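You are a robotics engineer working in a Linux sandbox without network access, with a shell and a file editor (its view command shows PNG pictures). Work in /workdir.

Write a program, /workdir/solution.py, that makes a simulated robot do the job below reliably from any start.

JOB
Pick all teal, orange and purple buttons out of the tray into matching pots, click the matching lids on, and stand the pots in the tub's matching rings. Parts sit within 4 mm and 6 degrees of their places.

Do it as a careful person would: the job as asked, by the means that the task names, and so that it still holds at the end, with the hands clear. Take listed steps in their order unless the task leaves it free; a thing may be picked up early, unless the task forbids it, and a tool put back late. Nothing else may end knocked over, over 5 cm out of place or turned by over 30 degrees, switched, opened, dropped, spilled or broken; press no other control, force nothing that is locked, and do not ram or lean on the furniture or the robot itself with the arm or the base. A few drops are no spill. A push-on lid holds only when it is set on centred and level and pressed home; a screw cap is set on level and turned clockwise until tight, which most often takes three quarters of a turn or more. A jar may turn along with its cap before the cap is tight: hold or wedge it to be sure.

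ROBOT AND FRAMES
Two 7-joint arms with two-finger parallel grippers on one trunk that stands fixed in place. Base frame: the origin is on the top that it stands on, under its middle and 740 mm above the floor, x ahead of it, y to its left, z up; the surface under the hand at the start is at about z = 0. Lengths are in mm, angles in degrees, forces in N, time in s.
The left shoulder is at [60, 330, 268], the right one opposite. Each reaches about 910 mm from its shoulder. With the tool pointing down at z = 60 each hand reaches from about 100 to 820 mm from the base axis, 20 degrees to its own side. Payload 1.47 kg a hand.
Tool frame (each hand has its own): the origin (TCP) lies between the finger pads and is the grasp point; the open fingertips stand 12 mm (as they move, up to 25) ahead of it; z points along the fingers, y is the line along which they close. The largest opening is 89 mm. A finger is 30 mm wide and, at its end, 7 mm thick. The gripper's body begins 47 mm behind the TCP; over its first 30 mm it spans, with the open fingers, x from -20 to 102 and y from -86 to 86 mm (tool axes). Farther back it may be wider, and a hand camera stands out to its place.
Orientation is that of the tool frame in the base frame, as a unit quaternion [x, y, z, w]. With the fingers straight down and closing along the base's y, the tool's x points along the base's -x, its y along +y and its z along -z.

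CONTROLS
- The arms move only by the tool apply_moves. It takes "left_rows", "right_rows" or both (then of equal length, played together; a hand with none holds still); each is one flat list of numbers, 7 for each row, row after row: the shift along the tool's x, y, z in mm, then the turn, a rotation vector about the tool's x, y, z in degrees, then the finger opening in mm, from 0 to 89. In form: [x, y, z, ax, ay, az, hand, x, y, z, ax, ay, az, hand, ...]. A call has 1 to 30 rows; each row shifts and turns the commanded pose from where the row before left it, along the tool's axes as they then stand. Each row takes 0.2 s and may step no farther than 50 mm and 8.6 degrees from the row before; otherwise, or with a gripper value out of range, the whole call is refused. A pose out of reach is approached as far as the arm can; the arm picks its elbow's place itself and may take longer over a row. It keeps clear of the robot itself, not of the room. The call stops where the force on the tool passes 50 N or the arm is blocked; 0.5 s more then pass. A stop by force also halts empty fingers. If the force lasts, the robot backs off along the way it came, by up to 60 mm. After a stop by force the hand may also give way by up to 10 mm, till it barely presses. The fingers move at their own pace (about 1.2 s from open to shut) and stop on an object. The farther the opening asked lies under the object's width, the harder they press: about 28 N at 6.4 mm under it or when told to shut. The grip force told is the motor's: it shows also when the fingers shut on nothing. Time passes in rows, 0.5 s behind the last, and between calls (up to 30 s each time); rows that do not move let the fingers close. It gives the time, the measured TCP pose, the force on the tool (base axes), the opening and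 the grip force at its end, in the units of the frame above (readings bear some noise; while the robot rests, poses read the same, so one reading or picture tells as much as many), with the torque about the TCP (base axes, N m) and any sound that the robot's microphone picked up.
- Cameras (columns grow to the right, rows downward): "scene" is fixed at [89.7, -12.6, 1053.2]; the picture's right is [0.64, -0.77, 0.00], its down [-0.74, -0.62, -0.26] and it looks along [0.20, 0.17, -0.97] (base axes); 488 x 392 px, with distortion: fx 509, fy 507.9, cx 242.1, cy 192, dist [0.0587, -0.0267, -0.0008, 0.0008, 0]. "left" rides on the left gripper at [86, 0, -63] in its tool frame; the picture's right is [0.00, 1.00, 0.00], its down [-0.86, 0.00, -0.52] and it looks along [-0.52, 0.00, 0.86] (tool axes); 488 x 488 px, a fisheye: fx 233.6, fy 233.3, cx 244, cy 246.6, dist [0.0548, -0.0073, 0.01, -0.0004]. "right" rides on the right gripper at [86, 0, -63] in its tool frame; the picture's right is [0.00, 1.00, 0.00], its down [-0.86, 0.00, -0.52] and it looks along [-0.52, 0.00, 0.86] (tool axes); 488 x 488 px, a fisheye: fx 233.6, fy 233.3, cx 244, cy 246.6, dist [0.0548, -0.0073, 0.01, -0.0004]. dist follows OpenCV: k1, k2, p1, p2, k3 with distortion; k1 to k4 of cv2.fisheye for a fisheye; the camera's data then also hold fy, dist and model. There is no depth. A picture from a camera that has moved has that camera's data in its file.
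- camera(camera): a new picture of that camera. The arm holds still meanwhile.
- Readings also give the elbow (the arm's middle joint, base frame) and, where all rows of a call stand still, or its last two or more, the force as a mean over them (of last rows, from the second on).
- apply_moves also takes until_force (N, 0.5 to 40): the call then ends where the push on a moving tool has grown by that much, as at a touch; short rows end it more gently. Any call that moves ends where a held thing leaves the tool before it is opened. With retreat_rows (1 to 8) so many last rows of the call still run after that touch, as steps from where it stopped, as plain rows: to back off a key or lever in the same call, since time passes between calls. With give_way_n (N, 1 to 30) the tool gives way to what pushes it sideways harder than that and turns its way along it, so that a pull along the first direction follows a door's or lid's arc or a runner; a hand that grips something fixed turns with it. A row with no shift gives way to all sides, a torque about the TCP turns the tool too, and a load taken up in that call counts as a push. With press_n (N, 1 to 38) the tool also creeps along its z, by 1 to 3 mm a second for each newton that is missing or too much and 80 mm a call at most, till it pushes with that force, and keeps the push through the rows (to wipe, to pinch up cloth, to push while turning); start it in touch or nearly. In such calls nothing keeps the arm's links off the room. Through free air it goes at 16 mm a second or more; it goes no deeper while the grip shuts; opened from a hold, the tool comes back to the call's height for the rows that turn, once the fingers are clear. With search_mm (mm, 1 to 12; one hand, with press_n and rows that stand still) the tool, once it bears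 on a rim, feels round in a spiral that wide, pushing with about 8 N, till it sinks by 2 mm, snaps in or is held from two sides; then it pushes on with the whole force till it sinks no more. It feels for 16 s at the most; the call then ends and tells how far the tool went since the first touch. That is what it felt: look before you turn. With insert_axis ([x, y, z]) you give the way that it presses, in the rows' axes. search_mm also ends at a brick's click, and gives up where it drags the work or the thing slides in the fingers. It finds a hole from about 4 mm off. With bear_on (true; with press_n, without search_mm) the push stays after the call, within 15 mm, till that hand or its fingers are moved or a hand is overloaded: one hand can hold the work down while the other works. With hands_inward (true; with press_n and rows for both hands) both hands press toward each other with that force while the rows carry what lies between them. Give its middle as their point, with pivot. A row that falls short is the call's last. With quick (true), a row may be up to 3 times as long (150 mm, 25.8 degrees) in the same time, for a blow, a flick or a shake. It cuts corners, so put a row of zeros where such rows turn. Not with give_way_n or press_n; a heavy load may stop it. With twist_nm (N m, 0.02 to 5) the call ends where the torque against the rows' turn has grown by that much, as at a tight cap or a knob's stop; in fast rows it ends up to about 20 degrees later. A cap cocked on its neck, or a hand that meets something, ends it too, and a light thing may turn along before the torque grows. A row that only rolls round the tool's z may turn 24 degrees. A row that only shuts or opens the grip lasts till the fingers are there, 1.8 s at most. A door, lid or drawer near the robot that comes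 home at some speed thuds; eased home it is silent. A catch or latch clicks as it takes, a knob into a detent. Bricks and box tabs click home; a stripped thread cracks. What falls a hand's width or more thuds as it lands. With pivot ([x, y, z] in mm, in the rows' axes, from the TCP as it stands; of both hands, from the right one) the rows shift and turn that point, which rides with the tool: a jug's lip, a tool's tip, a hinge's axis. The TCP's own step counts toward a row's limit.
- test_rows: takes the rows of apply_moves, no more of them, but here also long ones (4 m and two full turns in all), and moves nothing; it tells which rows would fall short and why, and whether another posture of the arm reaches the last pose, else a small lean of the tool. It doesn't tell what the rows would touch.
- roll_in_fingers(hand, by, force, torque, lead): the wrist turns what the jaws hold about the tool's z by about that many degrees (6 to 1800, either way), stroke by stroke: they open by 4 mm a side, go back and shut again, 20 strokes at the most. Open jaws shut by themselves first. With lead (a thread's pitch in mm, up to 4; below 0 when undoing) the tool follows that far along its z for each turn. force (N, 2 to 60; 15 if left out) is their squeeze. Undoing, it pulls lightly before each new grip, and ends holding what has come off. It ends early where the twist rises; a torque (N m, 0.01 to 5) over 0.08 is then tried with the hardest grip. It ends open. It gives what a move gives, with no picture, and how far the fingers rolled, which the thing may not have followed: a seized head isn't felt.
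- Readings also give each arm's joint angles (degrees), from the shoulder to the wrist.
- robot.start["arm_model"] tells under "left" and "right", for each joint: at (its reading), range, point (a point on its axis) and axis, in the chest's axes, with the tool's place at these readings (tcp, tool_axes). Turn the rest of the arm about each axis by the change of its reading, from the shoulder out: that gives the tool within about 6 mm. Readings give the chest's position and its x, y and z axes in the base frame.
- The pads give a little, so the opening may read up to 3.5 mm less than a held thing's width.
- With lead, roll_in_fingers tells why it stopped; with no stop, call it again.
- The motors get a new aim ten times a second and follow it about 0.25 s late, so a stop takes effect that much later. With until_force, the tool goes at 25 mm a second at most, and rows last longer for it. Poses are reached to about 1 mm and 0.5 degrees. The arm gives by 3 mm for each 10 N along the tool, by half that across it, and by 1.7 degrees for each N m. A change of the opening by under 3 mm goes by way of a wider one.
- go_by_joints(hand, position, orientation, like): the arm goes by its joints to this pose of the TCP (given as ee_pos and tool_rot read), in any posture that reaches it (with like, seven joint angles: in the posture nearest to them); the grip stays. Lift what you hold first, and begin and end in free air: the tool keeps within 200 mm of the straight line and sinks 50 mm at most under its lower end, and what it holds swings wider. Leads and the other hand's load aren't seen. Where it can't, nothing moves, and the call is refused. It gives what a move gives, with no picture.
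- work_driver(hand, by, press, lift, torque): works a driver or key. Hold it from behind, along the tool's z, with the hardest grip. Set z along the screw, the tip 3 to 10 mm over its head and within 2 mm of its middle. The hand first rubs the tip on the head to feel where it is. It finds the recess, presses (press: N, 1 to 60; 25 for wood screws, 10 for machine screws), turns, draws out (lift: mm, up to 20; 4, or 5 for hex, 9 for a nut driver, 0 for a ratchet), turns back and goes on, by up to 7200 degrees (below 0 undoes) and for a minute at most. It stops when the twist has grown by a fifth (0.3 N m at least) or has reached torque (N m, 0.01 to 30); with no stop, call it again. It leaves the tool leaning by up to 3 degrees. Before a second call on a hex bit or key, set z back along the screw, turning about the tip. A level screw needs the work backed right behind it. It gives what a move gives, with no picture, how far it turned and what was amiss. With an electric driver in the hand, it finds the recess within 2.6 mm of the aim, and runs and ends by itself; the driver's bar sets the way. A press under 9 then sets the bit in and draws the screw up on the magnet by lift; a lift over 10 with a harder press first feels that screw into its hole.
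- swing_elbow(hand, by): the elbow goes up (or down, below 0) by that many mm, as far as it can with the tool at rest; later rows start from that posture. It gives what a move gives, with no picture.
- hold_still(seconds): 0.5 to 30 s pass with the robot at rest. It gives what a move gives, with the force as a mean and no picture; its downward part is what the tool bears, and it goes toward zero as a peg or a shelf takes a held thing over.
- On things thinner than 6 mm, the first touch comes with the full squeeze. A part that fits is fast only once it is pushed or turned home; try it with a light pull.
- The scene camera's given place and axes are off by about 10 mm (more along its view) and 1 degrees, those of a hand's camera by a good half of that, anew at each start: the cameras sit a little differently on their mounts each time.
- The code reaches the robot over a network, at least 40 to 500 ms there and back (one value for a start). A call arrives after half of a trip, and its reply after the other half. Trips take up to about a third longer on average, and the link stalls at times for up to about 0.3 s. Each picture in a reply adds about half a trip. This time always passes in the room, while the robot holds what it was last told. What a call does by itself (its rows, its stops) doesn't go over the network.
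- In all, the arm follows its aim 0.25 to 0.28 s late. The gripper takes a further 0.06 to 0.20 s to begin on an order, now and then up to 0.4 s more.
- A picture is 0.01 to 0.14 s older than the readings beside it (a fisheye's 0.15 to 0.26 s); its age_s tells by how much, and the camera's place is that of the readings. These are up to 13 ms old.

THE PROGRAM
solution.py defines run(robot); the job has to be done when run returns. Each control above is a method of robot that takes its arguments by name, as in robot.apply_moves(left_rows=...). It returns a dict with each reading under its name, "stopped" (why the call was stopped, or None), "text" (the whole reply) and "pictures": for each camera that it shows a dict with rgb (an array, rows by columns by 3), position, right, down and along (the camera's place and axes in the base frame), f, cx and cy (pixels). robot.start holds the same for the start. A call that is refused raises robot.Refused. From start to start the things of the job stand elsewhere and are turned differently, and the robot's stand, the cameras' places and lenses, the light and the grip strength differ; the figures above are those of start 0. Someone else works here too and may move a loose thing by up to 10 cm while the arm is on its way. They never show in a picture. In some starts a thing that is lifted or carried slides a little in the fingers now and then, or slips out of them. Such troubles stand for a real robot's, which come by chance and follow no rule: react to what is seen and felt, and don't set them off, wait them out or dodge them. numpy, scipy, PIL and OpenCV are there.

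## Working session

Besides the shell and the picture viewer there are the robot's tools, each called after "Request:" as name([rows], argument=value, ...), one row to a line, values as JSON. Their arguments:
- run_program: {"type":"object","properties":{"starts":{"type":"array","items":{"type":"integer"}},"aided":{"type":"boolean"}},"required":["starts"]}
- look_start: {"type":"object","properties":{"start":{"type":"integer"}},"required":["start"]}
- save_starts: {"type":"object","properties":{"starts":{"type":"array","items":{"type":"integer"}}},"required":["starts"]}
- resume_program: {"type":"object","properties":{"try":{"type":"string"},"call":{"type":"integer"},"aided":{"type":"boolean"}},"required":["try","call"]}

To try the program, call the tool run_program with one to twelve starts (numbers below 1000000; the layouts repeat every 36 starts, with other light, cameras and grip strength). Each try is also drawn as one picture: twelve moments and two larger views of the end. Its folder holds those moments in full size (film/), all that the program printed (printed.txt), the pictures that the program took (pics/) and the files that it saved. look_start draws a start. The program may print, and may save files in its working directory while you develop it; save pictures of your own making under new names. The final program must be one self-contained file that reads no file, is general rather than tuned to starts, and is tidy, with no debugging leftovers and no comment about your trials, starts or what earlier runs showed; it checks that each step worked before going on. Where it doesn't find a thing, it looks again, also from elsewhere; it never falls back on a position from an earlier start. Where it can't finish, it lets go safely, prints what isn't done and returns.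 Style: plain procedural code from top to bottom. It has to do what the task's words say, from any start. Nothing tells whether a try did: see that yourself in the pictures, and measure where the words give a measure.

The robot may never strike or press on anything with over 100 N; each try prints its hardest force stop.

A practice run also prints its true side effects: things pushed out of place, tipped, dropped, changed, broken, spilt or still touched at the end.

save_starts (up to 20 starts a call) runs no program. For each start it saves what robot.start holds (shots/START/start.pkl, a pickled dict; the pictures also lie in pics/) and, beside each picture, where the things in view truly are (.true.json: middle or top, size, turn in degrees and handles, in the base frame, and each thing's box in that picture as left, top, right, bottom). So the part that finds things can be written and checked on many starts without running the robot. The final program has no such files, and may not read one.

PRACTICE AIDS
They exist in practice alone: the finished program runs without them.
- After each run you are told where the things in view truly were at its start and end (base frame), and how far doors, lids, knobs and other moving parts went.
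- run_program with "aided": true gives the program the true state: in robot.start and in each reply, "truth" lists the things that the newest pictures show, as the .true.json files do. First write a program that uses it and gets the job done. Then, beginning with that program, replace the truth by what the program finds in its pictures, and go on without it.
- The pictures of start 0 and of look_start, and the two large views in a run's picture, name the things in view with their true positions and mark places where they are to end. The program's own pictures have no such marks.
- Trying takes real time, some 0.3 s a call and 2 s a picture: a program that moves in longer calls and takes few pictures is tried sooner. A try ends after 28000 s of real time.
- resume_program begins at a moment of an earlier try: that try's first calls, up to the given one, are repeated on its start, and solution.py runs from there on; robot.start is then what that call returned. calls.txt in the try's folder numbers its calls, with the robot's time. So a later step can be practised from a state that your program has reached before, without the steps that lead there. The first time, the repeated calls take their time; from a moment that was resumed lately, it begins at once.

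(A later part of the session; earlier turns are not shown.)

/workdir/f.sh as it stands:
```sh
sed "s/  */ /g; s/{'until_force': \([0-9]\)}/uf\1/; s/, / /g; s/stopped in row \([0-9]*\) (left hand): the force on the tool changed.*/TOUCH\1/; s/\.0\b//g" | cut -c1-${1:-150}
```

Request:
run_program(starts=[52,62,43,50,46,37,47,63], aided=true)

```text
start 52: the program ran to its end; ended at 877 s after 895 calls; force stops 0; side effects: none; picture: runs/020_start52/film.png
truly, at the start (base frame, mm): order tub middle [445.0, 120.0, 12.0], turned -90.0 degrees; teal button pot middle [374.0, 305.0, 21.0], turned -93.0 degrees; teal coat button middle [315.0, 14.0, 11.0], turned 20.0 degrees; teal coat button middle [141.0, 106.0, 7.0], turned 112.0 degrees; teal coat button middle [372.0, -55.0, 7.0], turned -114.0 degrees; teal coat button middle [442.0, 280.0, 7.0], turned 97.0 degrees; orange button pot middle [475.0, 347.0, 21.0], turned -86.0 degrees; orange coat button middle [248.0, -45.0, 7.0], turned 12.0 degrees; orange coat button middle [123.0, 13.0, 7.0], turned -108.0 degrees; orange coat button middle [157.0, 153.0, 7.0], turned -94.0 degrees; orange coat button middle [148.0, 57.0, 7.0], turned -72.0 degrees; purple button pot middle [291.0, 330.0, 21.0], turned -64.0 degrees; purple coat button middle [157.0, 273.0, 7.0], turned -111.0 degrees; purple coat button middle [149.0, 319.0, 7.0], turned -124.0 degrees; purple coat button middle [340.0, 112.0, 11.0], turned 75.0 degrees; teal snap lid middle [286.0, -157.0, 5.0], turned -62.0 degrees
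truly, at the end (base frame, mm): order tub middle [445.0, 120.0, 12.0], turned -90.0 degrees; teal button pot middle [374.0, 304.0, 21.0], turned -93.0 degrees; teal coat button middle [368.0, 289.0, 12.0], turned 12.0 degrees; teal coat button middle [370.0, 319.0, 10.0], turned 22.0 degrees; teal coat button middle [384.0, 292.0, 13.0], turned -176.0 degrees; teal coat button middle [388.0, 311.0, 10.0], turned -21.0 degrees; orange button pot middle [476.0, 347.0, 21.0], turned -86.0 degrees; orange coat button middle [486.0, 358.0, 10.0], turned -100.0 degrees; orange coat button middle [461.0, 342.0, 13.0], turned 148.0 degrees; orange coat button middle [466.0, 360.0, 13.0], turned -106.0 degrees; orange coat button middle [476.0, 331.0, 10.0], turned 72.0 degrees; purple button pot middle [291.0, 330.0, 21.0], turned -64.0 degrees; purple coat button middle [290.0, 315.0, 12.0], turned 150.0 degrees; purple coat button middle [149.0, 319.0, 7.0], turned -124.0 degrees; purple coat button middle [306.0, 333.0, 10.0], turned -130.0 degrees; teal snap lid middle [286.0, -157.0, 5.0], turned -62.0 degrees
Looking again: there is no free way for the hand with the purple button
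Looking again: there is no free way for the hand with the purple button
Looking again: there is no free way for the hand with the purple button
Looking again: there is no free way for the hand with the purple button
Looking again: there is no free way for the hand with the purple button
Looking again: there is no free way for the hand with the purple button
Looking again: there is no free way for the hand with the purple button
Looking again: there is no free way for the hand with the purple button
Looking again: there is no free way for the hand with the purple button
Looking again: there is no free way for the hand with the purple button
Looking again: there is no free way for the hand with the purple button
Giving up: there is no free way for the hand with the purple button
Not done: one purple button lies loose; not all purple buttons were seen to go into their pot; the teal lid is not on; the orange lid is not on; the purple lid is not on; the teal pot is not in its ring; the orange pot is not in its ring; the purple pot is not in its ring

start 62: the program ran to its end; ended at 451 s after 294 calls; force stops 0; side effects: none; picture: runs/020_start62/film.png
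truly, at the start (base frame, mm): order tub middle [445.0, 120.0, 12.0], turned -90.0 degrees; teal button pot middle [370.0, 341.0, 21.0], turned -85.0 degrees; teal coat button middle [478.0, -46.0, 7.0], turned 46.0 degrees; teal coat button middle [229.0, 278.0, 7.0], turned -7.0 degrees; teal coat button middle [96.0, 135.0, 7.0], turned 79.0 degrees; teal coat button middle [374.0, -64.0, 7.0], turned -121.0 degrees; orange button pot middle [541.0, 289.0, 21.0], turned 99.0 degrees; orange coat button middle [336.0, 40.0, 11.0], turned -74.0 degrees; orange coat button middle [219.0, 329.0, 7.0], turned -89.0 degrees; orange coat button middle [373.0, -149.0, 7.0], turned 116.0 degrees; orange coat button middle [153.0, 324.0, 7.0], turned -167.0 degrees; purple button pot middle [288.0, 312.0, 21.0], turned -92.0 degrees; purple coat button middle [200.0, 156.0, 7.0], turned 12.0 degrees; purple coat button middle [191.0, -52.0, 7.0], turned -83.0 degrees; purple coat button middle [236.0, -119.0, 7.0], turned -26.0 degrees; teal snap lid middle [285.0, -58.0, 5.0], turned 89.0 degrees
truly, at the end (base frame, mm): order tub middle [445.0, 120.0, 12.0], turned -90.0 degrees; teal button pot middle [370.0, 342.0, 21.0], turned -85.0 degrees; teal coat button middle [354.0, 342.0, 12.0], turned 40.0 degrees; teal coat button middle [376.0, 325.0, 12.0], turned 46.0 degrees; teal coat button middle [366.0, 356.0, 10.0], turned -129.0 degrees; orange button pot middle [541.0, 289.0, 21.0], turned 99.0 degrees; orange coat button middle [547.0, 291.0, 10.0], turned 105.0 degrees; orange coat button middle [372.0, -150.0, 7.0], turned 112.0 degrees; purple button pot middle [426.0, 291.0, 21.0], turned -23.0 degrees; purple coat button middle [435.0, 297.0, 10.0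], turned 75.0 degrees; purple coat button middle [426.0, 280.0, 12.0], turned -145.0 degrees; purple coat button middle [411.0, 290.0, 12.0], turned -73.0 degrees; teal snap lid middle [285.0, -58.0, 5.0], turned 89.0 degrees; orange snap lid middle [307.0, -169.0, 5.0], turned 167.0 degrees; purple snap lid middle [466.0, -146.0, 5.0], turned -58.0 degrees; pink coat button middle [289.0, 75.0, 11.0], turned 90.0 degrees
Looking again: there is no free way for the hand with the orange button
Giving up: the arm was stopped: stopped in row 1 (left hand): the held thing left the tool; the commanded pose is now the measured one
Not done: one orange button lies loose; one orange button lies loose; not all orange buttons were seen to go into their pot; the teal lid is not on; the orange lid is not on; the purple lid is not on; the teal pot is not in its ring; the orange pot is not in its ring; the purple pot is not in its ring

start 43: the program ran to its end; ended at 755 s after 636 calls; force stops 0; side effects: none; picture: runs/020_start43/film.png
truly, at the start (base frame, mm): order tub middle [457.0, 36.0, 12.0], turned -91.0 degrees; teal button pot middle [370.0, 210.0, 21.0], turned -90.0 degrees; teal coat button middle [273.0, 213.0, 7.0], turned 120.0 degrees; teal coat button middle [136.0, 197.0, 7.0], turned 136.0 degrees; teal coat button middle [167.0, -85.0, 7.0], turned 112.0 degrees; teal coat button middle [345.0, 123.0, 11.0], turned 12.0 degrees; orange button pot middle [461.0, 211.0, 21.0], turned -93.0 degrees; orange coat button middle [249.0, 253.0, 7.0], turned 105.0 degrees; orange coat button middle [347.0, -5.0, 11.0], turned -178.0 degrees; orange coat button middle [172.0, 18.0, 7.0], turned -4.0 degrees; orange coat button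 middle [487.0, 303.0, 7.0], turned -23.0 degrees; purple button pot middle [555.0, 313.0, 21.0], turned 86.0 degrees; purple coat button middle [119.0, -51.0, 7.0], turned -145.0 degrees; purple coat button middle [302.0, 166.0, 7.0], turned 46.0 degrees; purple coat button middle [187.0, 195.0, 7.0], turned -120.0 degrees; teal snap lid middle [225.0, -176.0, 5.0], turned 100.0 degrees
truly, at the end (base frame, mm): order tub middle [457.0, 36.0, 12.0], turned -91.0 degrees; teal button pot middle [458.0, 111.0, 24.0], turned -98.0 degrees; orange button pot middle [457.0, 36.0, 24.0], turned -113.0 degrees; purple button pot middle [456.0, -38.0, 24.0], turned 54.0 degrees; teal snap lid middle [458.0, 111.0, 43.0], turned 143.0 degrees; orange snap lid middle [457.0, 36.0, 43.0], turned 165.0 degrees; purple snap lid middle [456.0, -38.0, 43.0], turned -127.0 degrees; medium teal button middle [261.0, 374.0, 14.0], turned 90.0 degrees; empty shade card middle [335.0, 550.0, 7.0], turned -90.0 degrees; large black button middle [317.0, 374.0, 14.0], turned 90.0 degrees; small teal button middle [261.0, 316.0, 14.0], turned 90.0 degrees; small black button middle [373.0, 374.0, 14.0], turned 90.0 degrees; button block middle [345.0, 345.0, 6.0], turned -90.0 degrees; large orange button middle [317.0, 316.0, 14.0], turned 90.0 degrees; small orange button middle [373.0, 316.0, 14.0], turned 90.0 degrees; small pink button middle [429.0, 374.0, 14.0], turned 90.0 degrees
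Looking again: the fingers missed the purple button
Looking again: the orange ring is not where it was
Looking again: the orange ring is not where it was
Done.

start 50: the program ran to its end; ended at 637 s after 441 calls; force stops 0; side effects: none; picture: runs/020_start50/film.png
truly, at the start (base frame, mm): order tub middle [460.0, 131.0, 12.0], turned -91.0 degrees; teal button pot middle [366.0, 326.0, 21.0], turned -89.0 degrees; teal coat button middle [308.0, 339.0, 7.0], turned -33.0 degrees; teal coat button middle [409.0, -171.0, 7.0], turned -47.0 degrees; teal coat button middle [331.0, 210.0, 11.0], turned 90.0 degrees; teal coat button middle [174.0, 334.0, 7.0], turned -67.0 degrees; orange button pot middle [447.0, 328.0, 21.0], turned -20.0 degrees; orange coat button middle [442.0, -24.0, 7.0], turned -57.0 degrees; orange coat button middle [169.0, -70.0, 7.0], turned 156.0 degrees; orange coat button middle [242.0, 110.0, 11.0], turned 140.0 degrees; orange coat button middle [147.0, 180.0, 7.0], turned 157.0 degrees; purple button pot middle [246.0, 315.0, 21.0], turned -101.0 degrees; purple coat button middle [309.0, -42.0, 7.0], turned -58.0 degrees; purple coat button middle [336.0, 8.0, 11.0], turned 84.0 degrees; purple coat button middle [240.0, -60.0, 7.0], turned 119.0 degrees; teal snap lid middle [319.0, -211.0, 5.0], turned -106.0 degrees
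truly, at the end (base frame, mm): order tub middle [460.0, 131.0, 12.0], turned -91.0 degrees; teal button pot middle [461.0, 204.0, 24.0], turned -105.0 degrees; orange button pot middle [460.0, 130.0, 24.0], turned -47.0 degrees; purple button pot middle [458.0, 57.0, 24.0], turned -129.0 degrees; teal snap lid middle [461.0, 204.0, 43.0], turned 11.0 degrees; orange snap lid middle [460.0, 130.0, 43.0], turned 115.0 degrees; purple snap lid middle [458.0, 57.0, 43.0], turned -78.0 degrees; medium teal button middle [261.0, 474.0, 14.0], turned 90.0 degrees; small teal button middle [261.0, 416.0, 14.0], turned 90.0 degrees; large black button middle [317.0, 474.0, 14.0], turned 90.0 degrees; large orange button middle [317.0, 416.0, 14.0], turned 90.0 degrees; button block middle [345.0, 445.0, 6.0], turned -90.0 degrees; small black button middle [373.0, 474.0, 14.0], turned 90.0 degrees; small orange button middle [373.0, 416.0, 14.0], turned 90.0 degrees; small pink button middle [429.0, 474.0, 14.0], turned 90.0 degrees; empty shade card middle [335.0, 650.0, 7.0], turned -90.0 degrees
Done.

start 46: the program ran to its end; ended at 739 s after 592 calls; force stops 0; side effects: none; picture: runs/020_start46/film.png
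truly, at the start (base frame, mm): order tub middle [450.0, 138.0, 12.0], turned -84.0 degrees; teal button pot middle [370.0, 314.0, 21.0], turned -103.0 degrees; teal coat button middle [185.0, 346.0, 7.0], turned 82.0 degrees; teal coat button middle [155.0, 267.0, 7.0], turned -103.0 degrees; teal coat button middle [260.0, -84.0, 7.0], turned 4.0 degrees; teal coat button middle [159.0, -21.0, 7.0], turned 159.0 degrees; orange button pot middle [456.0, 343.0, 21.0], turned -58.0 degrees; orange coat button middle [112.0, 170.0, 7.0], turned -19.0 degrees; orange coat button middle [268.0, -121.0, 7.0], turned 3.0 degrees; orange coat button middle [209.0, 271.0, 7.0], turned 138.0 degrees; orange coat button middle [164.0, 155.0, 7.0], turned -162.0 degrees; purple button pot middle [274.0, 292.0, 21.0], turned -101.0 degrees; purple coat button middle [475.0, -152.0, 7.0], turned 3.0 degrees; purple coat button middle [224.0, 164.0, 11.0], turned -152.0 degrees; purple coat button middle [347.0, 205.0, 11.0], turned -80.0 degrees; teal snap lid middle [348.0, -201.0, 5.0], turned 169.0 degrees
truly, at the end (base frame, mm): order tub middle [450.0, 138.0, 12.0], turned -85.0 degrees; teal button pot middle [444.0, 211.0, 24.0], turned -117.0 degrees; teal coat button middle [431.0, 219.0, 13.0], turned -112.0 degrees; orange button pot middle [450.0, 138.0, 24.0], turned -86.0 degrees; purple button pot middle [457.0, 64.0, 24.0], turned -136.0 degrees; teal snap lid middle [444.0, 211.0, 43.0], turned -67.0 degrees; orange snap lid middle [450.0, 138.0, 43.0], turned 97.0 degrees; purple snap lid middle [457.0, 64.0, 43.0], turned 92.0 degrees; medium teal button middle [261.0, 474.0, 14.0], turned 90.0 degrees; large black button middle [317.0, 474.0, 14.0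], turned 90.0 degrees; small teal button middle [261.0, 416.0, 14.0], turned 90.0 degrees; large orange button middle [317.0, 416.0, 14.0], turned 90.0 degrees; small black button middle [373.0, 474.0, 14.0], turned 90.0 degrees; button block middle [345.0, 445.0, 6.0], turned -90.0 degrees; small orange button middle [373.0, 416.0, 14.0], turned 90.0 degrees; empty shade card middle [335.0, 650.0, 7.0], turned -90.0 degrees
Looking again: the fingers missed the orange button
Looking again: the purple pot is not where it was
Done.

start 37: the program ran to its end; ended at 957 s after 578 calls; force stops 0; side effects: none; picture: runs/020_start37/film.png
truly, at the start (base frame, mm): order tub middle [445.0, 120.0, 12.0], turned -90.0 degrees; teal button pot middle [376.0, 338.0, 21.0], turned -107.0 degrees; teal coat button middle [137.0, 153.0, 7.0], turned 76.0 degrees; teal coat button middle [258.0, -177.0, 7.0], turned -39.0 degrees; teal coat button middle [586.0, 367.0, 7.0], turned 144.0 degrees; teal coat button middle [151.0, -19.0, 7.0], turned -127.0 degrees; orange button pot middle [484.0, 315.0, 21.0], turned -178.0 degrees; orange coat button middle [276.0, 9.0, 11.0], turned -16.0 degrees; orange coat button middle [208.0, -14.0, 7.0], turned -112.0 degrees; orange coat button middle [291.0, -100.0, 7.0], turned -106.0 degrees; orange coat button middle [267.0, 340.0, 7.0], turned 66.0 degrees; purple button pot middle [113.0, 224.0, 21.0], turned -142.0 degrees; purple coat button middle [258.0, 175.0, 11.0], turned -179.0 degrees; purple coat button middle [250.0, 283.0, 7.0], turned 128.0 degrees; purple coat button middle [283.0, -35.0, 7.0], turned -28.0 degrees; teal snap lid middle [362.0, -218.0, 5.0], turned -112.0 degrees
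truly, at the end (base frame, mm): order tub middle [446.0, 119.0, 12.0], turned -92.0 degrees; teal button pot middle [449.0, 193.0, 24.0], turned -131.0 degrees; orange button pot middle [446.0, 119.0, 24.0], turned -165.0 degrees; purple button pot middle [443.0, 46.0, 24.0], turned -24.0 degrees; teal snap lid middle [449.0, 193.0, 43.0], turned -73.0 degrees; orange snap lid middle [446.0, 119.0, 43.0], turned 147.0 degrees; purple snap lid middle [443.0, 46.0, 43.0], turned 14.0 degrees; medium teal button middle [261.0, 474.0, 14.0], turned 90.0 degrees; large black button middle [317.0, 474.0, 14.0], turned 90.0 degrees; small teal button middle [261.0, 416.0, 14.0], turned 90.0 degrees; large orange button middle [317.0, 416.0, 14.0], turned 90.0 degrees; small black button middle [373.0, 474.0, 14.0], turned 90.0 degrees; button block middle [345.0, 445.0, 6.0], turned -90.0 degrees; small orange button middle [373.0, 416.0, 14.0], turned 90.0 degrees; empty shade card middle [335.0, 650.0, 7.0], turned -90.0 degrees; small pink button middle [429.0, 474.0, 14.0], turned 90.0 degrees
Looking again: the fingers missed the purple button
Looking again: the fingers met something on their way to the teal button
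Done.

start 47: the program ran to its end; ended at 346 s after 229 calls; force stops 0; side effects: none; picture: runs/020_start47/film.png
truly, at the start (base frame, mm): order tub middle [453.0, 5.0, 12.0], turned -88.0 degrees; teal button pot middle [388.0, 207.0, 21.0], turned -87.0 degrees; teal coat button middle [351.0, 21.0, 11.0], turned 116.0 degrees; teal coat button middle [509.0, -292.0, 7.0], turned 162.0 degrees; teal coat button middle [504.0, 286.0, 7.0], turned -68.0 degrees; teal coat button middle [172.0, 31.0, 7.0], turned 169.0 degrees; orange button pot middle [470.0, 201.0, 21.0], turned 84.0 degrees; orange coat button middle [146.0, -96.0, 7.0], turned -24.0 degrees; orange coat button middle [116.0, 198.0, 7.0], turned -38.0 degrees; orange coat button middle [201.0, -147.0, 7.0], turned -3.0 degrees; orange coat button middle [160.0, 143.0, 7.0], turned 80.0 degrees; purple button pot middle [273.0, 210.0, 21.0], turned -83.0 degrees; purple coat button middle [200.0, 130.0, 7.0], turned 131.0 degrees; purple coat button middle [162.0, -205.0, 7.0], turned -10.0 degrees; purple coat button middle [224.0, -68.0, 11.0], turned 55.0 degrees; teal snap lid middle [271.0, -172.0, 5.0], turned 58.0 degrees
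truly, at the end (base frame, mm): order tub middle [453.0, 5.0, 12.0], turned -88.0 degrees; teal button pot middle [388.0, 208.0, 21.0], turned -87.0 degrees; teal coat button middle [498.0, -271.0, 7.0], turned 149.0 degrees; teal coat button middle [381.0, 217.0, 10.0], turned -156.0 degrees; teal coat button middle [400.0, 217.0, 10.0], turned -142.0 degrees; orange button pot middle [470.0, 201.0, 21.0], turned 84.0 degrees; orange coat button middle [482.0, 192.0, 12.0], turned -23.0 degrees; orange coat button middle [479.0, 211.0, 10.0], turned -25.0 degrees; purple button pot middle [273.0, 210.0, 21.0], turned -83.0 degrees; purple coat button middle [261.0, 199.0, 12.0], turned 89.0 degrees; purple coat button middle [276.0, 216.0, 10.0], turned -158.0 degrees; purple coat button middle [279.0, 197.0, 10.0], turned 74.0 degrees; teal snap lid middle [271.0, -172.0, 5.0], turned 58.0 degrees; orange snap lid middle [360.0, -178.0, 5.0], turned 91.0 degrees; purple snap lid middle [461.0, -178.0, 5.0], turned 38.0 degrees; pink coat button middle [289.0, -25.0, 11.0], turned 90.0 degrees
Giving up: the arm was stopped: stopped in row 1 (left hand): the held thing left the tool; the commanded pose is now the measured one
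Not done: one teal button lies loose; not all teal buttons were seen to go into their pot; the teal lid is not on; the orange lid is not on; the purple lid is not on; the teal pot is not in its ring; the orange pot is not in its ring; the purple pot is not in its ring

start 63: the program ran to its end; ended at 631 s after 472 calls; force stops 0; side effects: none; picture: runs/020_start63/film.png
truly, at the start (base frame, mm): order tub middle [441.0, 162.0, 12.0], turned -90.0 degrees; teal button pot middle [371.0, 382.0, 21.0], turned -80.0 degrees; teal coat button middle [100.0, 108.0, 7.0], turned -77.0 degrees; teal coat button middle [287.0, 215.0, 11.0], turned -174.0 degrees; teal coat button middle [228.0, 308.0, 7.0], turned -58.0 degrees; teal coat button middle [160.0, 276.0, 7.0], turned 58.0 degrees; orange button pot middle [467.0, 377.0, 21.0], turned -103.0 degrees; orange coat button middle [164.0, 153.0, 7.0], turned 124.0 degrees; orange coat button middle [414.0, 312.0, 7.0], turned -83.0 degrees; orange coat button middle [105.0, 152.0, 7.0], turned 129.0 degrees; orange coat button middle [294.0, 72.0, 11.0], turned 117.0 degrees; purple button pot middle [220.0, 364.0, 21.0], turned 102.0 degrees; purple coat button middle [163.0, 226.0, 7.0], turned 90.0 degrees; purple coat button middle [286.0, 407.0, 7.0], turned 96.0 degrees; purple coat button middle [349.0, 308.0, 7.0], turned -109.0 degrees; teal snap lid middle [193.0, -23.0, 5.0], turned 68.0 degrees
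truly, at the end (base frame, mm): order tub middle [446.0, 161.0, 12.0], turned -92.0 degrees; teal button pot middle [449.0, 234.0, 24.0], turned -105.0 degrees; teal coat button middle [440.0, 247.0, 13.0], turned 90.0 degrees; orange button pot middle [446.0, 161.0, 24.0], turned -95.0 degrees; purple button pot middle [443.0, 87.0, 24.0], turned 69.0 degrees; teal snap lid middle [449.0, 234.0, 43.0], turned 122.0 degrees; orange snap lid middle [446.0, 161.0, 43.0], turned -168.0 degrees; purple snap lid middle [443.0, 87.0, 43.0], turned 12.0 degrees; small teal button middle [261.0, 466.0, 14.0], turned 90.0 degrees; medium teal button middle [261.0, 524.0, 14.0], turned 90.0 degrees; large orange button middle [317.0, 466.0, 14.0], turned 90.0 degrees; large black button middle [317.0, 524.0, 14.0], turned 90.0 degrees; button block middle [345.0, 495.0, 6.0], turned -90.0 degrees; small orange button middle [373.0, 466.0, 14.0], turned 90.0 degrees; small black button middle [373.0, 524.0, 14.0], turned 90.0 degrees; small pink button middle [429.0, 524.0, 14.0], turned 90.0 degrees
Done.
```

```bash
cd /workdir && for s in 47 62; do grep -B5 "Giving up" runs/020_start$s/log.txt | ./f.sh 125; done; grep -c refused runs/020_start52/log.txt; grep -m3 refused runs/020_start52/log.txt | ./f.sh 220; grep "thing purple button" runs/020_start52/log.txt | grep "\[1[45]" | ./f.sh 40 | cut -d' ' -f5,6 | tr '\n' ' '; grep -h -B2 "PRINT Looking again: \(the orange ring\|the purple pot\)" runs/020_start4[36]/log.txt | grep -v "^--" | head -1; grep -h "locate pic" runs/020_start4[36]/log.txt | awk '($8<0.4||$10<0.25)' | ./f.sh 130; grep -B8 "met something" runs/020_start37/log.txt | ./f.sh 110 | head -6
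```

```text
339 . l 3 uf4 [506.3 -291.4 48.6 -44.3 20.1] w 32.3 Fz -0.2 [39 63 28 60 -39 44 29] 
341 . l 9 uf3 [507.5 -293.6 29.8 -43.9 19.7] w 32.3 Fz 0.2 [40 66 27 58 -39 43 29] 
343 . l 1 [507.4 -293.6 29.6 -43.9 19.7] w 18.9 Fz 0 [40 66 27 58 -39 43 29] 
345 . l 5 [498.3 -284.9 87.4 -43.9 19.7] w 2.8 Fz 0.5 [38 57 29 64 -37 46 29] 
346 . l 4 [498.2 -285.1 87.2 -43.9 19.7] w 2.8 Fz 0.4 [38 57 28 64 -37 46 29] stopped in row 1 (left hand): the held thing le
PRINT Giving up: the arm was stopped: stopped in row 1 (left hand): the held thing left the tool; the commanded pose is now t
443 . l 6 uf4 [373.8 -149.1 46.3 213.2 -0.1] w 32.3 Fz 0.1 [36 35 23 102 -18 46 -77] 
446 . l 10 uf3 [372.9 -149.6 27.5 213.2 -0.1] w 32.3 Fz 1.1 [36 37 22 102 -20 43 -76] 
448 . l 1 [372.8 -149.6 27.4 213.2 -0.1] w 19 Fz 0.1 [36 37 22 102 -20 43 -76] 
449 . l 4 [372.8 -150.9 86.2 213.2 -0.1] w 2.7 Fz 0.5 [35 31 25 101 -17 50 -78] 
450 . l 3 [373.6 -151.3 87.2 213.4 -0.1] w 2.7 Fz 1.4 [35 31 25 101 -17 50 -78] stopped in row 1 (left hand): the held thing 
PRINT Giving up: the arm was stopped: stopped in row 1 (left hand): the held thing left the tool; the commanded pose is now t
48
75 refused [[182 307 91 -18 -35]] left hand would fall short: row 5 6 7 8 (row 5: the arm would meet the robot's body; short by 26 mm and 0 degrees; no clear posture reaches the last pose from here)
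75 refused [[182 307 190 -18 -35] [182 307 91 -18 -35]] left hand would fall short: row 7 8 9 10 (row 7: the arm would meet the robot's body; short by 26 mm and 0 degrees; no clear posture reaches the last pose from here
76 refused [[175 306 94 -18 -30]] left hand would fall short: row 5 6 7 8 (row 5: the arm would meet the robot's body; short by 31 mm and 0 degrees; no clear posture reaches the last pose from here)
[149. 318.] [158. 272.] [149. 318.] [158. 272.] [149. 318.] [149. 318.] [149. 318.] [149. 318.] [149. 318.] [149. 318.] [149. 318.] [149. 318.] [149. 319.] [149. 318.] 546    . l 1  [471.6, 252.9, 52.4, -60.3, 0.1] w 70.0 Fz -0.2 [0, 8, 10, 139, -3, 31, -47]  
535 locate pic 93 orange ring fit 0.32 share 0.33 shift [0.1 0.2] ERR prior [-1. -0.6] best [3. 0.2] found [-0.9 -0.4] z 12 tilt 0
632 locate pic 113 orange ring fit 0.23 share 0.30 shift [-1.3 1.2] ERR prior [ 0.7 -1.3] best [4.5 2.4] found [-0.6 -0.1] z 12 ti
267 locate pic 46 purple pot fit 0.33 share 0.43 shift [0.7 1.2] ERR prior [-0.2 0.2] best [-0.1 3.2] found [0.5 1.4] z 21 tilt 0
444 locate pic 56 orange pot fit 0.98 share 1.00 shift [-0.1 0.1] ERR prior [0.4 0.6] best [0.4 0.8] found [0.
444 PICK teal button [586. 365.]
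453 . l 30 [560.6 369.4 116.9 100 -0.3] w 32 Fz 0.3 [-5 14 0 118 0 47 94] 
455 . l 5 [581.4 373.4 92.6 113.7 0] w 32.5 Fz 0.2 [-3 20 -1 114 1 45 108] 
455 over [582. 375. 26. 114. 0.] twist 109 room 2.3 margin 42
455 locate pic 57 teal button fit 1.00 share 1.00 shift [0.8 1.7] ERR prior [-1.6 -0.4] best [-1.8 1.1] found 
```

```bash
cd /workdir && cat src/a_head.py
```

```text
"""Sort buttons into pots, click the lids on and stand the pots in the tub's rings.

Everything is found in pictures of the hand camera, whose mount is first calibrated on the
tub's rings. A pose is [x, y, z, heading, lean]: the heading is the side on which the camera
rides, and a positive lean points the fingers toward that side.
"""
from itertools import product

import cv2
import numpy as np
from scipy.optimize import least_squares
from scipy.spatial.transform import Rotation

ORDER = {"teal": 4, "orange": 4, "purple": 3}
# Middle hue, half width of the hue window and usual saturation.
PAINT = {"teal": (166, 16, 0.70), "orange": (28, 11, 0.80), "purple": (255, 22, 0.48),
         "pink": (330, 18, 0.70)}
BASE = {"left": np.array([60.0, 330.0]), "right": np.array([60.0, -330.0])}
BENCH = (10, 690, -520, 780)

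# Radius and height of each kind of thing; "closed" is a pot with its lid on.
SIZE = {"button": (9.5, 15), "lid": (29.5, 10.5), "pot": (27, 42), "closed": (29.5, 45.5)}
# Opening on the way in, width when held, and height of the fingertips over the thing's foot.
GRIP = {"button": (32, 18.6, 1.2), "lid": (73, 58.3, 1.2), "pot": (68, 53.5, 16),
        "closed": (72, 58.3, 29)}
RING_TOP, RING_FLOOR, RING_PITCH = 19, 3, 74
TRAY_HALF, TRAY_TOP, TRAY_FLOOR = (79, 123), 16, 4

# Poses from which the camera looks over the bench, and how they vary from round to round.
STATIONS = [(400, 620, 240, 90, 0), (400, 500, 240, 90, 0), (400, 360, 240, 90, 0),
            (400, 220, 240, 90, 0), (400, 80, 240, 90, 0), (400, -60, 240, 90, 0),
            (400, -180, 240, 70, -10), (400, -275, 215, 45, -20), (300, -260, 220, -70, 15),
            (230, -200, 240, -90, 0), (250, -80, 240, -90, 0), (250, 50, 240, -90, 0),
            (250, 190, 240, -90, 0), (280, 330, 240, -90, 0), (250, 470, 240, -90, 0)]
SHIFTS = [(0, 0, 0, 0, 0), (10, 45, -20, -6, 0), (-10, 20, -40, 4, 0)]

state = {}
world = {}


class Trouble(Exception):
    """A step did not go as planned."""


def wrap(angle):
    return (angle + 180) % 360 - 180


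def unit(degrees):
    angle = np.radians(degrees)
    return np.stack([np.cos(angle), np.sin(angle)], -1)


def bearing(vector):
    return np.degrees(np.arctan2(vector[..., 1], vector[..., 0]))


def length(vector):
    return np.linalg.norm(vector, axis=-1)


def at_height(xy, z):
    xy = np.asarray(xy, float)
    return np.concatenate([xy, np.broadcast_to(z, xy.shape[:-1])[..., None]], -1)


def grid(x0, x1, y0, y1, step):
    xs, ys = np.arange(x0, x1 + 1e-6, step), np.arange(y0, y1 + 1e-6, step)
    return np.stack(np.meshgrid(xs, ys, indexing="ij"), -1)


def arc(radius, z, step, half=180, middle=0):
    angles = np.arange(0, 360, step) if half == 180 else np.arange(-half, half + 1, step)
    return at_height(radius * unit(middle + angles), z)


# ---------------------------------------------------------------- solids

def solid(xy, top, radius=0, half=(0, 0), turn=0, slope=0):
    """An upright box with rounded corners, whose front may lean back by slope."""
    return {"xy": np.array(xy, float), "top": top, "radius": radius, "half": half,
            "axes": np.array([unit(turn), unit(turn + 90)]).T, "slope": slope}


def gap_to(solids, points):
    """Distance from each point to the nearest of the solids, at most 60 mm."""
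    gap = np.full(points.shape[:-1], 60.0)
    if not gap.size:
        return gap
    flat = points.reshape(-1, 3)
    low, high = flat.min(0), flat.max(0)
    for s in solids:
        away = length(s["xy"] - np.clip(s["xy"], low[:2], high[:2]))
        if away > 60 + s["radius"] + np.hypot(*s["half"]) or low[2] > s["top"] + 60:
            continue
        local = (points[..., :2] - s["xy"]) @ s["axes"]
        u, z = local[..., 0], points[..., 2]
        du = np.maximum(u, s["slope"] * z - u) - s["half"][0]
        dv = np.abs(local[..., 1]) - s["half"][1]
        side = np.hypot(np.maximum(du, 0), np.maximum(dv, 0)) - s["radius"]
        side += np.minimum(np.maximum(du, dv), 0)
        gap = np.minimum(gap, np.maximum(side, z - s["top"]))
    return gap


def tip_ahead(opening):
    return np.interp(opening, [0, 19, 32, 45, 60, 72, 89], [24.6, 25, 25, 23.8, 21.2, 18.3, 12.2])


def box_points(x0, x1, y0, y1, z0, z1, step):
    lines = [np.linspace(a, b, int(np.ceil((b - a) / step)) + 1)
             for a, b in ((x0, x1), (y0, y1), (z0, z1))]
    points = np.stack(np.meshgrid(*lines), -1).reshape(-1, 3)
    return points[((points == (x0, y0, z0)) | (points == (x1, y1, z1))).any(1)]


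def finger_parts(opening):
    """Points on the tip, shank and knuckle of both fingers, in tool axes."""
    y, z = opening / 2, tip_ahead(opening)
    parts = [box_points(-15, 15, y, y + 7, z - 20, z, 7.5),
             box_points(-15, 15, y, y + 13, z - 42, z - 20, 15),
             box_points(-18, 18, y, y + 28, z - 60, z - 42, 18)]
    return parts + [p * (1, -1, 1) for p in parts]


def hand_points(opening):
    """Points on the fingers, knuckles, body, camera and wrist, in tool axes."""
    wide = max(opening / 2 + 42, 66)
    return np.vstack(finger_parts(opening) + [
        box_points(-20, 20, -wide, wide, -77, tip_ahead(opening) - 60, 24),
        box_points(-40, 40, -64, 64, -160, -60, 40),
        box_points(62, 106, -22, 22, -90, -44, 23),
        box_points(-50, 50, -50, 50, -320, -160, 55)])


def grip_points(kind):
    """Points on the hand, and on all that its fingertips sweep as they close on such a thing."""
    opening, width, _ = GRIP[kind]
    y, z = opening / 2 + 7, tip_ahead(width)
    return np.vstack([hand_points(opening), box_points(-15, 15, -y, y, z - 10, z, 3.4)])


def thing_points(kind):
    """Points on the outside of a thing, from the middle of its foot."""
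    radius, top = SIZE[kind]
    return np.vstack([arc(radius, 0, 20), arc(radius, top, 20), arc(radius / 2, 0, 90)])
```

```bash
cd /workdir && cat src/c_move.py
```

```text
# ---------------------------------------------------------------- moving

def frame(pose):
    """The position and the tool axes of a pose, or of many."""
    pose = np.asarray(pose, float)
    way, lean = unit(pose[..., 3]), np.radians(pose[..., 4])
    x = at_height(way * np.cos(lean)[..., None], np.sin(lean))
    z = at_height(way * np.sin(lean)[..., None], -np.cos(lean))
    return pose[..., :3], np.stack([x, np.cross(z, x), z], -1)


def measured(hand="left"):
    return np.array(state[hand + "_ee_pos"]), Rotation.from_quat(state[hand + "_tool_rot"]).as_matrix()


def current(hand="left"):
    position, axes = measured(hand)
    return np.r_[position, bearing(axes[:, 1]) + 90, np.degrees(np.arcsin(axes[2, 0]))]


def raised(pose, by):
    return pose + np.array([0, 0, by, 0, 0])


def backed(pose, by):
    """A pose drawn back by that much: the first 20 mm straight up, the rest along the fingers."""
    pose = raised(pose, min(by, 20))
    pose[..., :3] -= max(by - 20, 0) * frame(pose)[1][..., 2]
    return pose


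def twist(pose, hand="left"):
    """The heading as seen from the arm's base, which the last joint has to make."""
    return wrap(pose[..., 3] - bearing(pose[..., :2] - BASE[hand]))


def leg(start, goal, step, turn, hand="left"):
    """Poses on a straight line, at most a step and a turn apart, without the start."""
    share = np.linspace(0, 1, 401)
    poses = start + share[:, None] * (goal - start)
    swing = twist(goal, hand) - twist(start, hand)
    swing = swing if abs(swing) < 355 else wrap(swing)
    poses[:, 3] = bearing(poses[:, :2] - BASE[hand]) + twist(start, hand) + share * swing
    change = np.diff(poses, axis=0)
    effort = np.cumsum(np.maximum(length(change[:, :3]) / step, length(wrap(change[:, 3:])) / turn))
    marks = np.linspace(0, effort[-1], max(1, int(np.ceil(effort[-1]))) + 1)[1:-1]
    return np.vstack([poses[np.searchsorted(effort, marks) + 1], goal])


def path(corners, step, turn, hand="left"):
    """The poses from where the hand is through all corners, with a pause at each."""
    corners = [current(hand)] + list(corners)
    return np.vstack([np.vstack([leg(a, b, step, turn, hand), b]) for a, b in zip(corners, corners[1:])])


def rows_for(poses, hand="left"):
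    rows, (position, axes) = [], measured(hand)
    for next_position, next_axes in zip(*frame(poses)):
        turn = Rotation.from_matrix(axes.T @ next_axes).as_rotvec(degrees=True)
        rows.append([*(next_position - position) @ axes, *turn, state["opening"] if hand == "left" else 89])
        position, axes = next_position, next_axes
    return np.array(rows)


def play(robot, rows, hand="left", **options):
    """Play rows. True if they all ran; a lost load or an unlooked-for stop is trouble."""
    for first in range(0, len(rows), 30):
        flat = np.ravel(rows[first:first + 30]).astype(float).tolist()
        state.update(robot.apply_moves(**{hand + "_rows": flat}, **options))
        state["heard"] += "".join(line for line in state["text"].splitlines() if "heard" in line)
        trace(hand, len(flat) // 7, options)  #D
        if world["held"] and not gripping():
            raise Trouble("the load slipped from the fingers")
        if state["stopped"]:
            if not options:
                raise Trouble("the arm was stopped: " + state["stopped"])
            return False
    return True


def follow(robot, corners, hand="left", step=44, **options):
    return play(robot, rows_for(path(corners, step, 7.3, hand), hand), hand, **options)


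def stay(robot, count=1, **options):
    return play(robot, [[0, 0, 0, 0, 0, 0, state["opening"]]] * count, **options)


def set_fingers(robot, opening):
    state["opening"] = opening
    stay(robot)


def gripping():
    return state["left_gripper_width"] > state["opening"] + 4


def settle(robot, pose, within):
    """Correct what is left of the way to a pose. False if the hand touched something."""
    for _ in range(2):
        if length(current()[:3] - pose[:3]) > within and not follow(robot, [pose], step=3, until_force=4):
            return False
    return True


def touch_down(robot, pose, slow, within):
    """Go down to a pose, the last part slowly, ending at a touch. Gives the height left."""
    if follow(robot, [raised(pose, slow)], step=10, until_force=4) and settle(robot, raised(pose, slow), within):
        follow(robot, [pose], step=2.5, until_force=3)
    return current()[2] - pose[2]


def rise(robot, height):
    """Draw the hand back until it is about that high."""
    pose = current()
    by = height - pose[2]
    if by > 0:
        follow(robot, [backed(pose, 20)] * bool(by > 20 and abs(pose[4]) > 3) + [backed(pose, by)], step=25)


def straighten(robot, hand, pose):
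    """Go by the joints to a pose in free air, with the elbow above the arm."""
    side = 1 if hand == "right" else -1
    position, axes = frame(pose)
    like = [side * bearing(pose[:2] - BASE[hand]), -20, 0, 125, 0, 75, -side * twist(pose, hand)]
    state.update(robot.go_by_joints(hand=hand, position=position.tolist(), like=list(map(float, like)),
                                    orientation=Rotation.from_matrix(axes).as_quat().tolist()))
    trace(hand, "joints", {})  #D


def unfold(robot):
    """Bring both arms into a known posture and park the right one high up."""
    for hand in BASE:
        pose = current(hand)
        way, reach = bearing(pose[:2] - BASE[hand]), length(pose[:2] - BASE[hand])
        reach = 440 if hand == "right" and way >= 0 else min(reach, 440)
        xy = BASE[hand] + reach * unit(way)
        follow(robot, [np.r_[xy, 340, pose[3:]]], hand)
        straighten(robot, hand, np.r_[xy, 340, way + 65, 0])
    straighten(robot, "right", np.r_[BASE["right"] + 430 * unit(-5), 400, -5, 0])
    follow(robot, [np.r_[BASE["right"] + 220 * unit(-5), 620, -5, 0]], "right")


# ---------------------------------------------------------------- planning

def reach_margin(poses):
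    """How far poses lie within what the left arm can do; negative outside."""
    position, axes = frame(poses)
    along = axes[..., 2]
    flange, top = position - 200 * along, position - 247 * along
    # The wrist joint lies beside the tool's axis, on the side of the arm's base.
    inward = at_height(BASE["left"] - top[..., :2], 0)
    inward -= along * (inward * along).sum(-1, keepdims=True)
    span = length(top + 76 * inward / length(inward)[..., None] - at_height(BASE["left"], 268))
    fingers = [length((position + side * axes[..., 1])[..., :2] - base) - 98
               for side in (-47, 47) for base in BASE.values()]
    return np.min([630 - span, span - 136, 151 - np.abs(twist(poses)), *np.multiply(fingers, 3),
                   length(flange[..., :2] - BASE["left"]) - 176,
                   length(flange[..., :2] - BASE["right"]) - 150], 0)


def room_at(poses, points, solids):
    """The least gap to the solids at each pose, for points in tool axes."""
    position, axes = frame(poses)
    points = position[:, None] + points @ axes.transpose(0, 2, 1)
    return np.where(points[..., 2].min(1) < -1, -1, gap_to(solids, points).min(1))


def hazards(goal):
    """Where a load must not fall: the tub, the displays, other open pots, and the tray for a pot."""
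    if not world["held"]:
        return []
    pots = [solid(pot["xy"], 99, 27) for pot in things("pot") if length(pot["xy"] - goal[:2]) > 25]
    return world["fixed"] + pots + [tub()] + [world["tray"]] * (world["held"]["thing"]["kind"] in ("pot", "closed"))


def routes(goal):
    """Lists of corners on which hand and load get to the goal with room to spare, the best first."""
    start, held = current(), world["held"]
    points = hand_points(max(state["opening"], state["left_gripper_width"]))
    points = np.vstack([points, held["points"]]) if held else points
    solids = obstacles(held["thing"]) if held else obstacles()
    ends, risky = np.array([start, goal]), hazards(goal)
    least_room = min(10, room_at(ends, points, solids).min() - 1)
    least_reach = min(0, reach_margin(ends).min() - 3)
    options = []
    for via in [None, *grid(200, 470, -240, 560, 54).reshape(-1, 2)]:
        stops = [start[:2], goal[:2]] if via is None else [start[:2], via, goal[:2]]
        cost = 0 if via is None else 30
        for a, b in zip(stops, stops[1:]):
            over = gap_to(risky, at_height(np.linspace(a, b, 40), -99))
            cost += length(b - a) * (1 + 6 * np.clip(1 - over / 35, 0, 1).mean())
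        top = max(start[2], goal[2])
        for level in {0, top, top + 35, max(top, 240)}:
            options.append((cost + 8 * max(level - top, 0) + 20 * (level > 0), level, via))
    for _, level, via in sorted(options, key=lambda option: option[0])[:150]:
        corners = [np.r_[end[:2], max(end[2], level), end[3:]] for end in ends]
        if via is not None:
            heading = bearing(via - BASE["left"]) + twist(ends).mean()
            corners.insert(1, np.r_[via, max(level, ends[:, 2].mean()), heading, ends[:, 4].mean()])
        corners = corners[int(level <= start[2]):] + [goal] * int(level > goal[2])
        poses = path(corners, 22, 12)
        if reach_margin(poses).min() >= least_reach and room_at(poses, points, solids).min() >= least_room:
            yield corners


def travel(robot, goal, further=()):
    """Go to the goal on a free route, if the poses beyond it are in reach too. True if it went."""
    here = current()[None]
    if not world["held"] and abs(state["left_joint angles"][2]) > 22 and reach_margin(here) > 12:
        if room_at(here, hand_points(state["opening"]), obstacles()) > 22:
            straighten(robot, "left", here[0])
    for corners, _ in zip(routes(goal), range(2)):
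        poses = path(corners + list(further), 70, 20)
        poses = poses[np.unique(np.linspace(0, len(poses) - 1, 30).round().astype(int))]
        verdict = robot.test_rows(left_rows=rows_for(poses).ravel().tolist())["text"]
        if "every row is in reach" in verdict:
            follow(robot, corners)
            return True
        log("refused", np.round(corners).tolist(), verdict[:260])  #D
    return False


def line_up(robot, xy):
    """For work close to its base, put the arm's elbow straight above the line to xy."""
    way = np.clip(bearing(xy - BASE["left"]), -72, 72)
    pose = np.r_[BASE["left"] + 250 * unit(way), 190, way, 0]
    if length(xy - BASE["left"]) < 190 and travel(robot, pose):
        straighten(robot, "left", pose)


def way_out(poses, height):
    return np.stack([backed(poses, by) for by in (0, 20, 10 + height / 2, height)], -2)


def feasible(poses, costs, kind, height, solids):
    """The poses for such a thing that are in reach and have room all the way in, the best first."""
    ways = way_out(poses, height)
    margin = reach_margin(ways).min(1)
    ways, costs, margin = ways[margin > 0], costs[margin > 0], margin[margin > 0]
    points = grip_points(kind)
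    room = room_at(ways[:, 0], points, solids)
    costs = costs - 2 * np.minimum(room, 7) - 0.3 * np.minimum(room, 20)
    costs -= 0.5 * np.minimum(margin, 15) + 0.08 * np.minimum(margin, 45)
    costs += 0.01 * np.abs(twist(ways[:, 0]) - twist(current()))
    for i in np.argsort(costs):
        if room[i] > 0.2 and room_at(ways[i, 1:], points, solids).min() > 0.2:
            world["last"] = "room", room[i].round(1), "margin", margin[i].round()  #D
            yield ways[i, 0]


def go_over(robot, poses, costs, height, thing, *spared):
    """Travel to that height over the best of the poses for a thing, and give that pose."""
    refused = []
    for pose in feasible(poses, costs, thing["kind"], height, obstacles(thing, *spared)):
        if len(refused) < 16 and all(length(wrap(pose[3:] - other[3:])) > 4 for other in refused):
            if travel(robot, backed(pose, height), [backed(pose, 20), pose]):
                log("over", pose.round(), "twist", twist(pose).round(), *world["last"])  #D
                return pose
            refused.append(pose)
    raise Trouble(f"there is no free way for the hand with the {name(thing)}")


def headings(xy):
    return bearing(xy - BASE["left"]) + np.arange(-150, 151, 10)


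def grasps(thing):
    """Poses that grip a thing, and what speaks against each."""
    kind = thing["kind"]
    _, width, tips = GRIP[kind]
    floor = floor_under(kind, thing["xy"])
    if kind in ("button", "lid"):
        choices = [(0, shift) for shift in (0, -4, 4, -8, 8, -10, 10)]
        choices += [(lean, -np.clip(0.45 * lean, -9, 9)) for lean in (-35, -30, -20, -10, 10, 15, 20, 30, 40)]
    else:
        choices = [(0, 0), (0, -5), (0, 5), (-10, 0), (-20, 0), (-30, 0)]
    poses, costs = [], []
    for (lean, shift), aside in product(choices, (0, -3.5, 3.5)):
        cos, sin = unit(lean)
        z = floor + tips + tip_ahead(width) * cos + 15 * abs(sin)
        ahead = (shift + (z - floor - tips - 5) * sin) / cos
        cost = 0.25 * abs(lean) + 0.5 * abs(shift) + 2.1 * abs(aside) + (2 if kind == "button" else 9) * (lean != 0)
        for heading in headings(thing["xy"]):
            poses.append(np.r_[thing["xy"] - ahead * unit(heading) + aside * unit(heading + 90), z, heading, lean])
            costs.append(cost)
    return np.array(poses), np.array(costs)


def blockers(thing):
    """The loose things that have to go before the hand has room to grip a thing."""
    loose = [t for t in world["things"] if t["colour"] in ORDER and t["kind"] != "closed" and t is not thing]
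    padded = [body(t, 3) for t in loose]
    for extra in (padded, []):
        for pose in feasible(*grasps(thing), thing["kind"], 70, obstacles(thing, *loose) + extra):
            way, points = way_out(pose, 70), grip_points(thing["kind"])
            return [t for t, s in zip(loose, padded) if room_at(way, points, [s]).min() < 0]
    return []


def placings(xy, floor, lean):
    """Poses that hold the load with its foot at that place."""
    held = world["held"]
    poses = np.array([[0, 0, 0, heading, lean] for heading in headings(xy)])
    middle = at_height(xy, floor + SIZE[held["thing"]["kind"]][1] / 2)
    poses[:, :3] = middle - frame(poses)[1] @ held["middle"]
    return poses, np.zeros(len(poses))


def workable(xy, solids):
    """Whether the upright hand can work on a pot at xy from several sides."""
    poses = np.array([[*xy, 50, heading, 0] for heading in headings(xy)])
    margin = np.minimum(reach_margin(poses), reach_margin(raised(poses, 50)))
    return ((margin > 12) & (room_at(poses, hand_points(76), solids) > 8)).sum() >= 4


def free_spot(near, *kept_clear):
    """The bare place nearest to a point where the load can be set down and gripped upright."""
    thing, lean = world["held"]["thing"], world["held"]["lean"]
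    places, solids = world["plain"], obstacles(thing)
    reach = length(places - BASE["left"])
    places = places[(reach > 225) & (reach < 640) & (places[:, 0] > 90) & (places[:, 0] < 480)]
    taken = solids + [world["tray"]] + [solid(xy, 99, 150) for xy in kept_clear]
    places = places[gap_to(taken, at_height(places, -99)) > 44]
    for xy in places[np.argsort(length(places - near))][:600:4]:
        if workable(xy, solids) and list(feasible(*placings(xy, -1, lean), thing["kind"], 55, solids))[2:]:
            return xy
    raise Trouble("there is no clear place on the bench")
```

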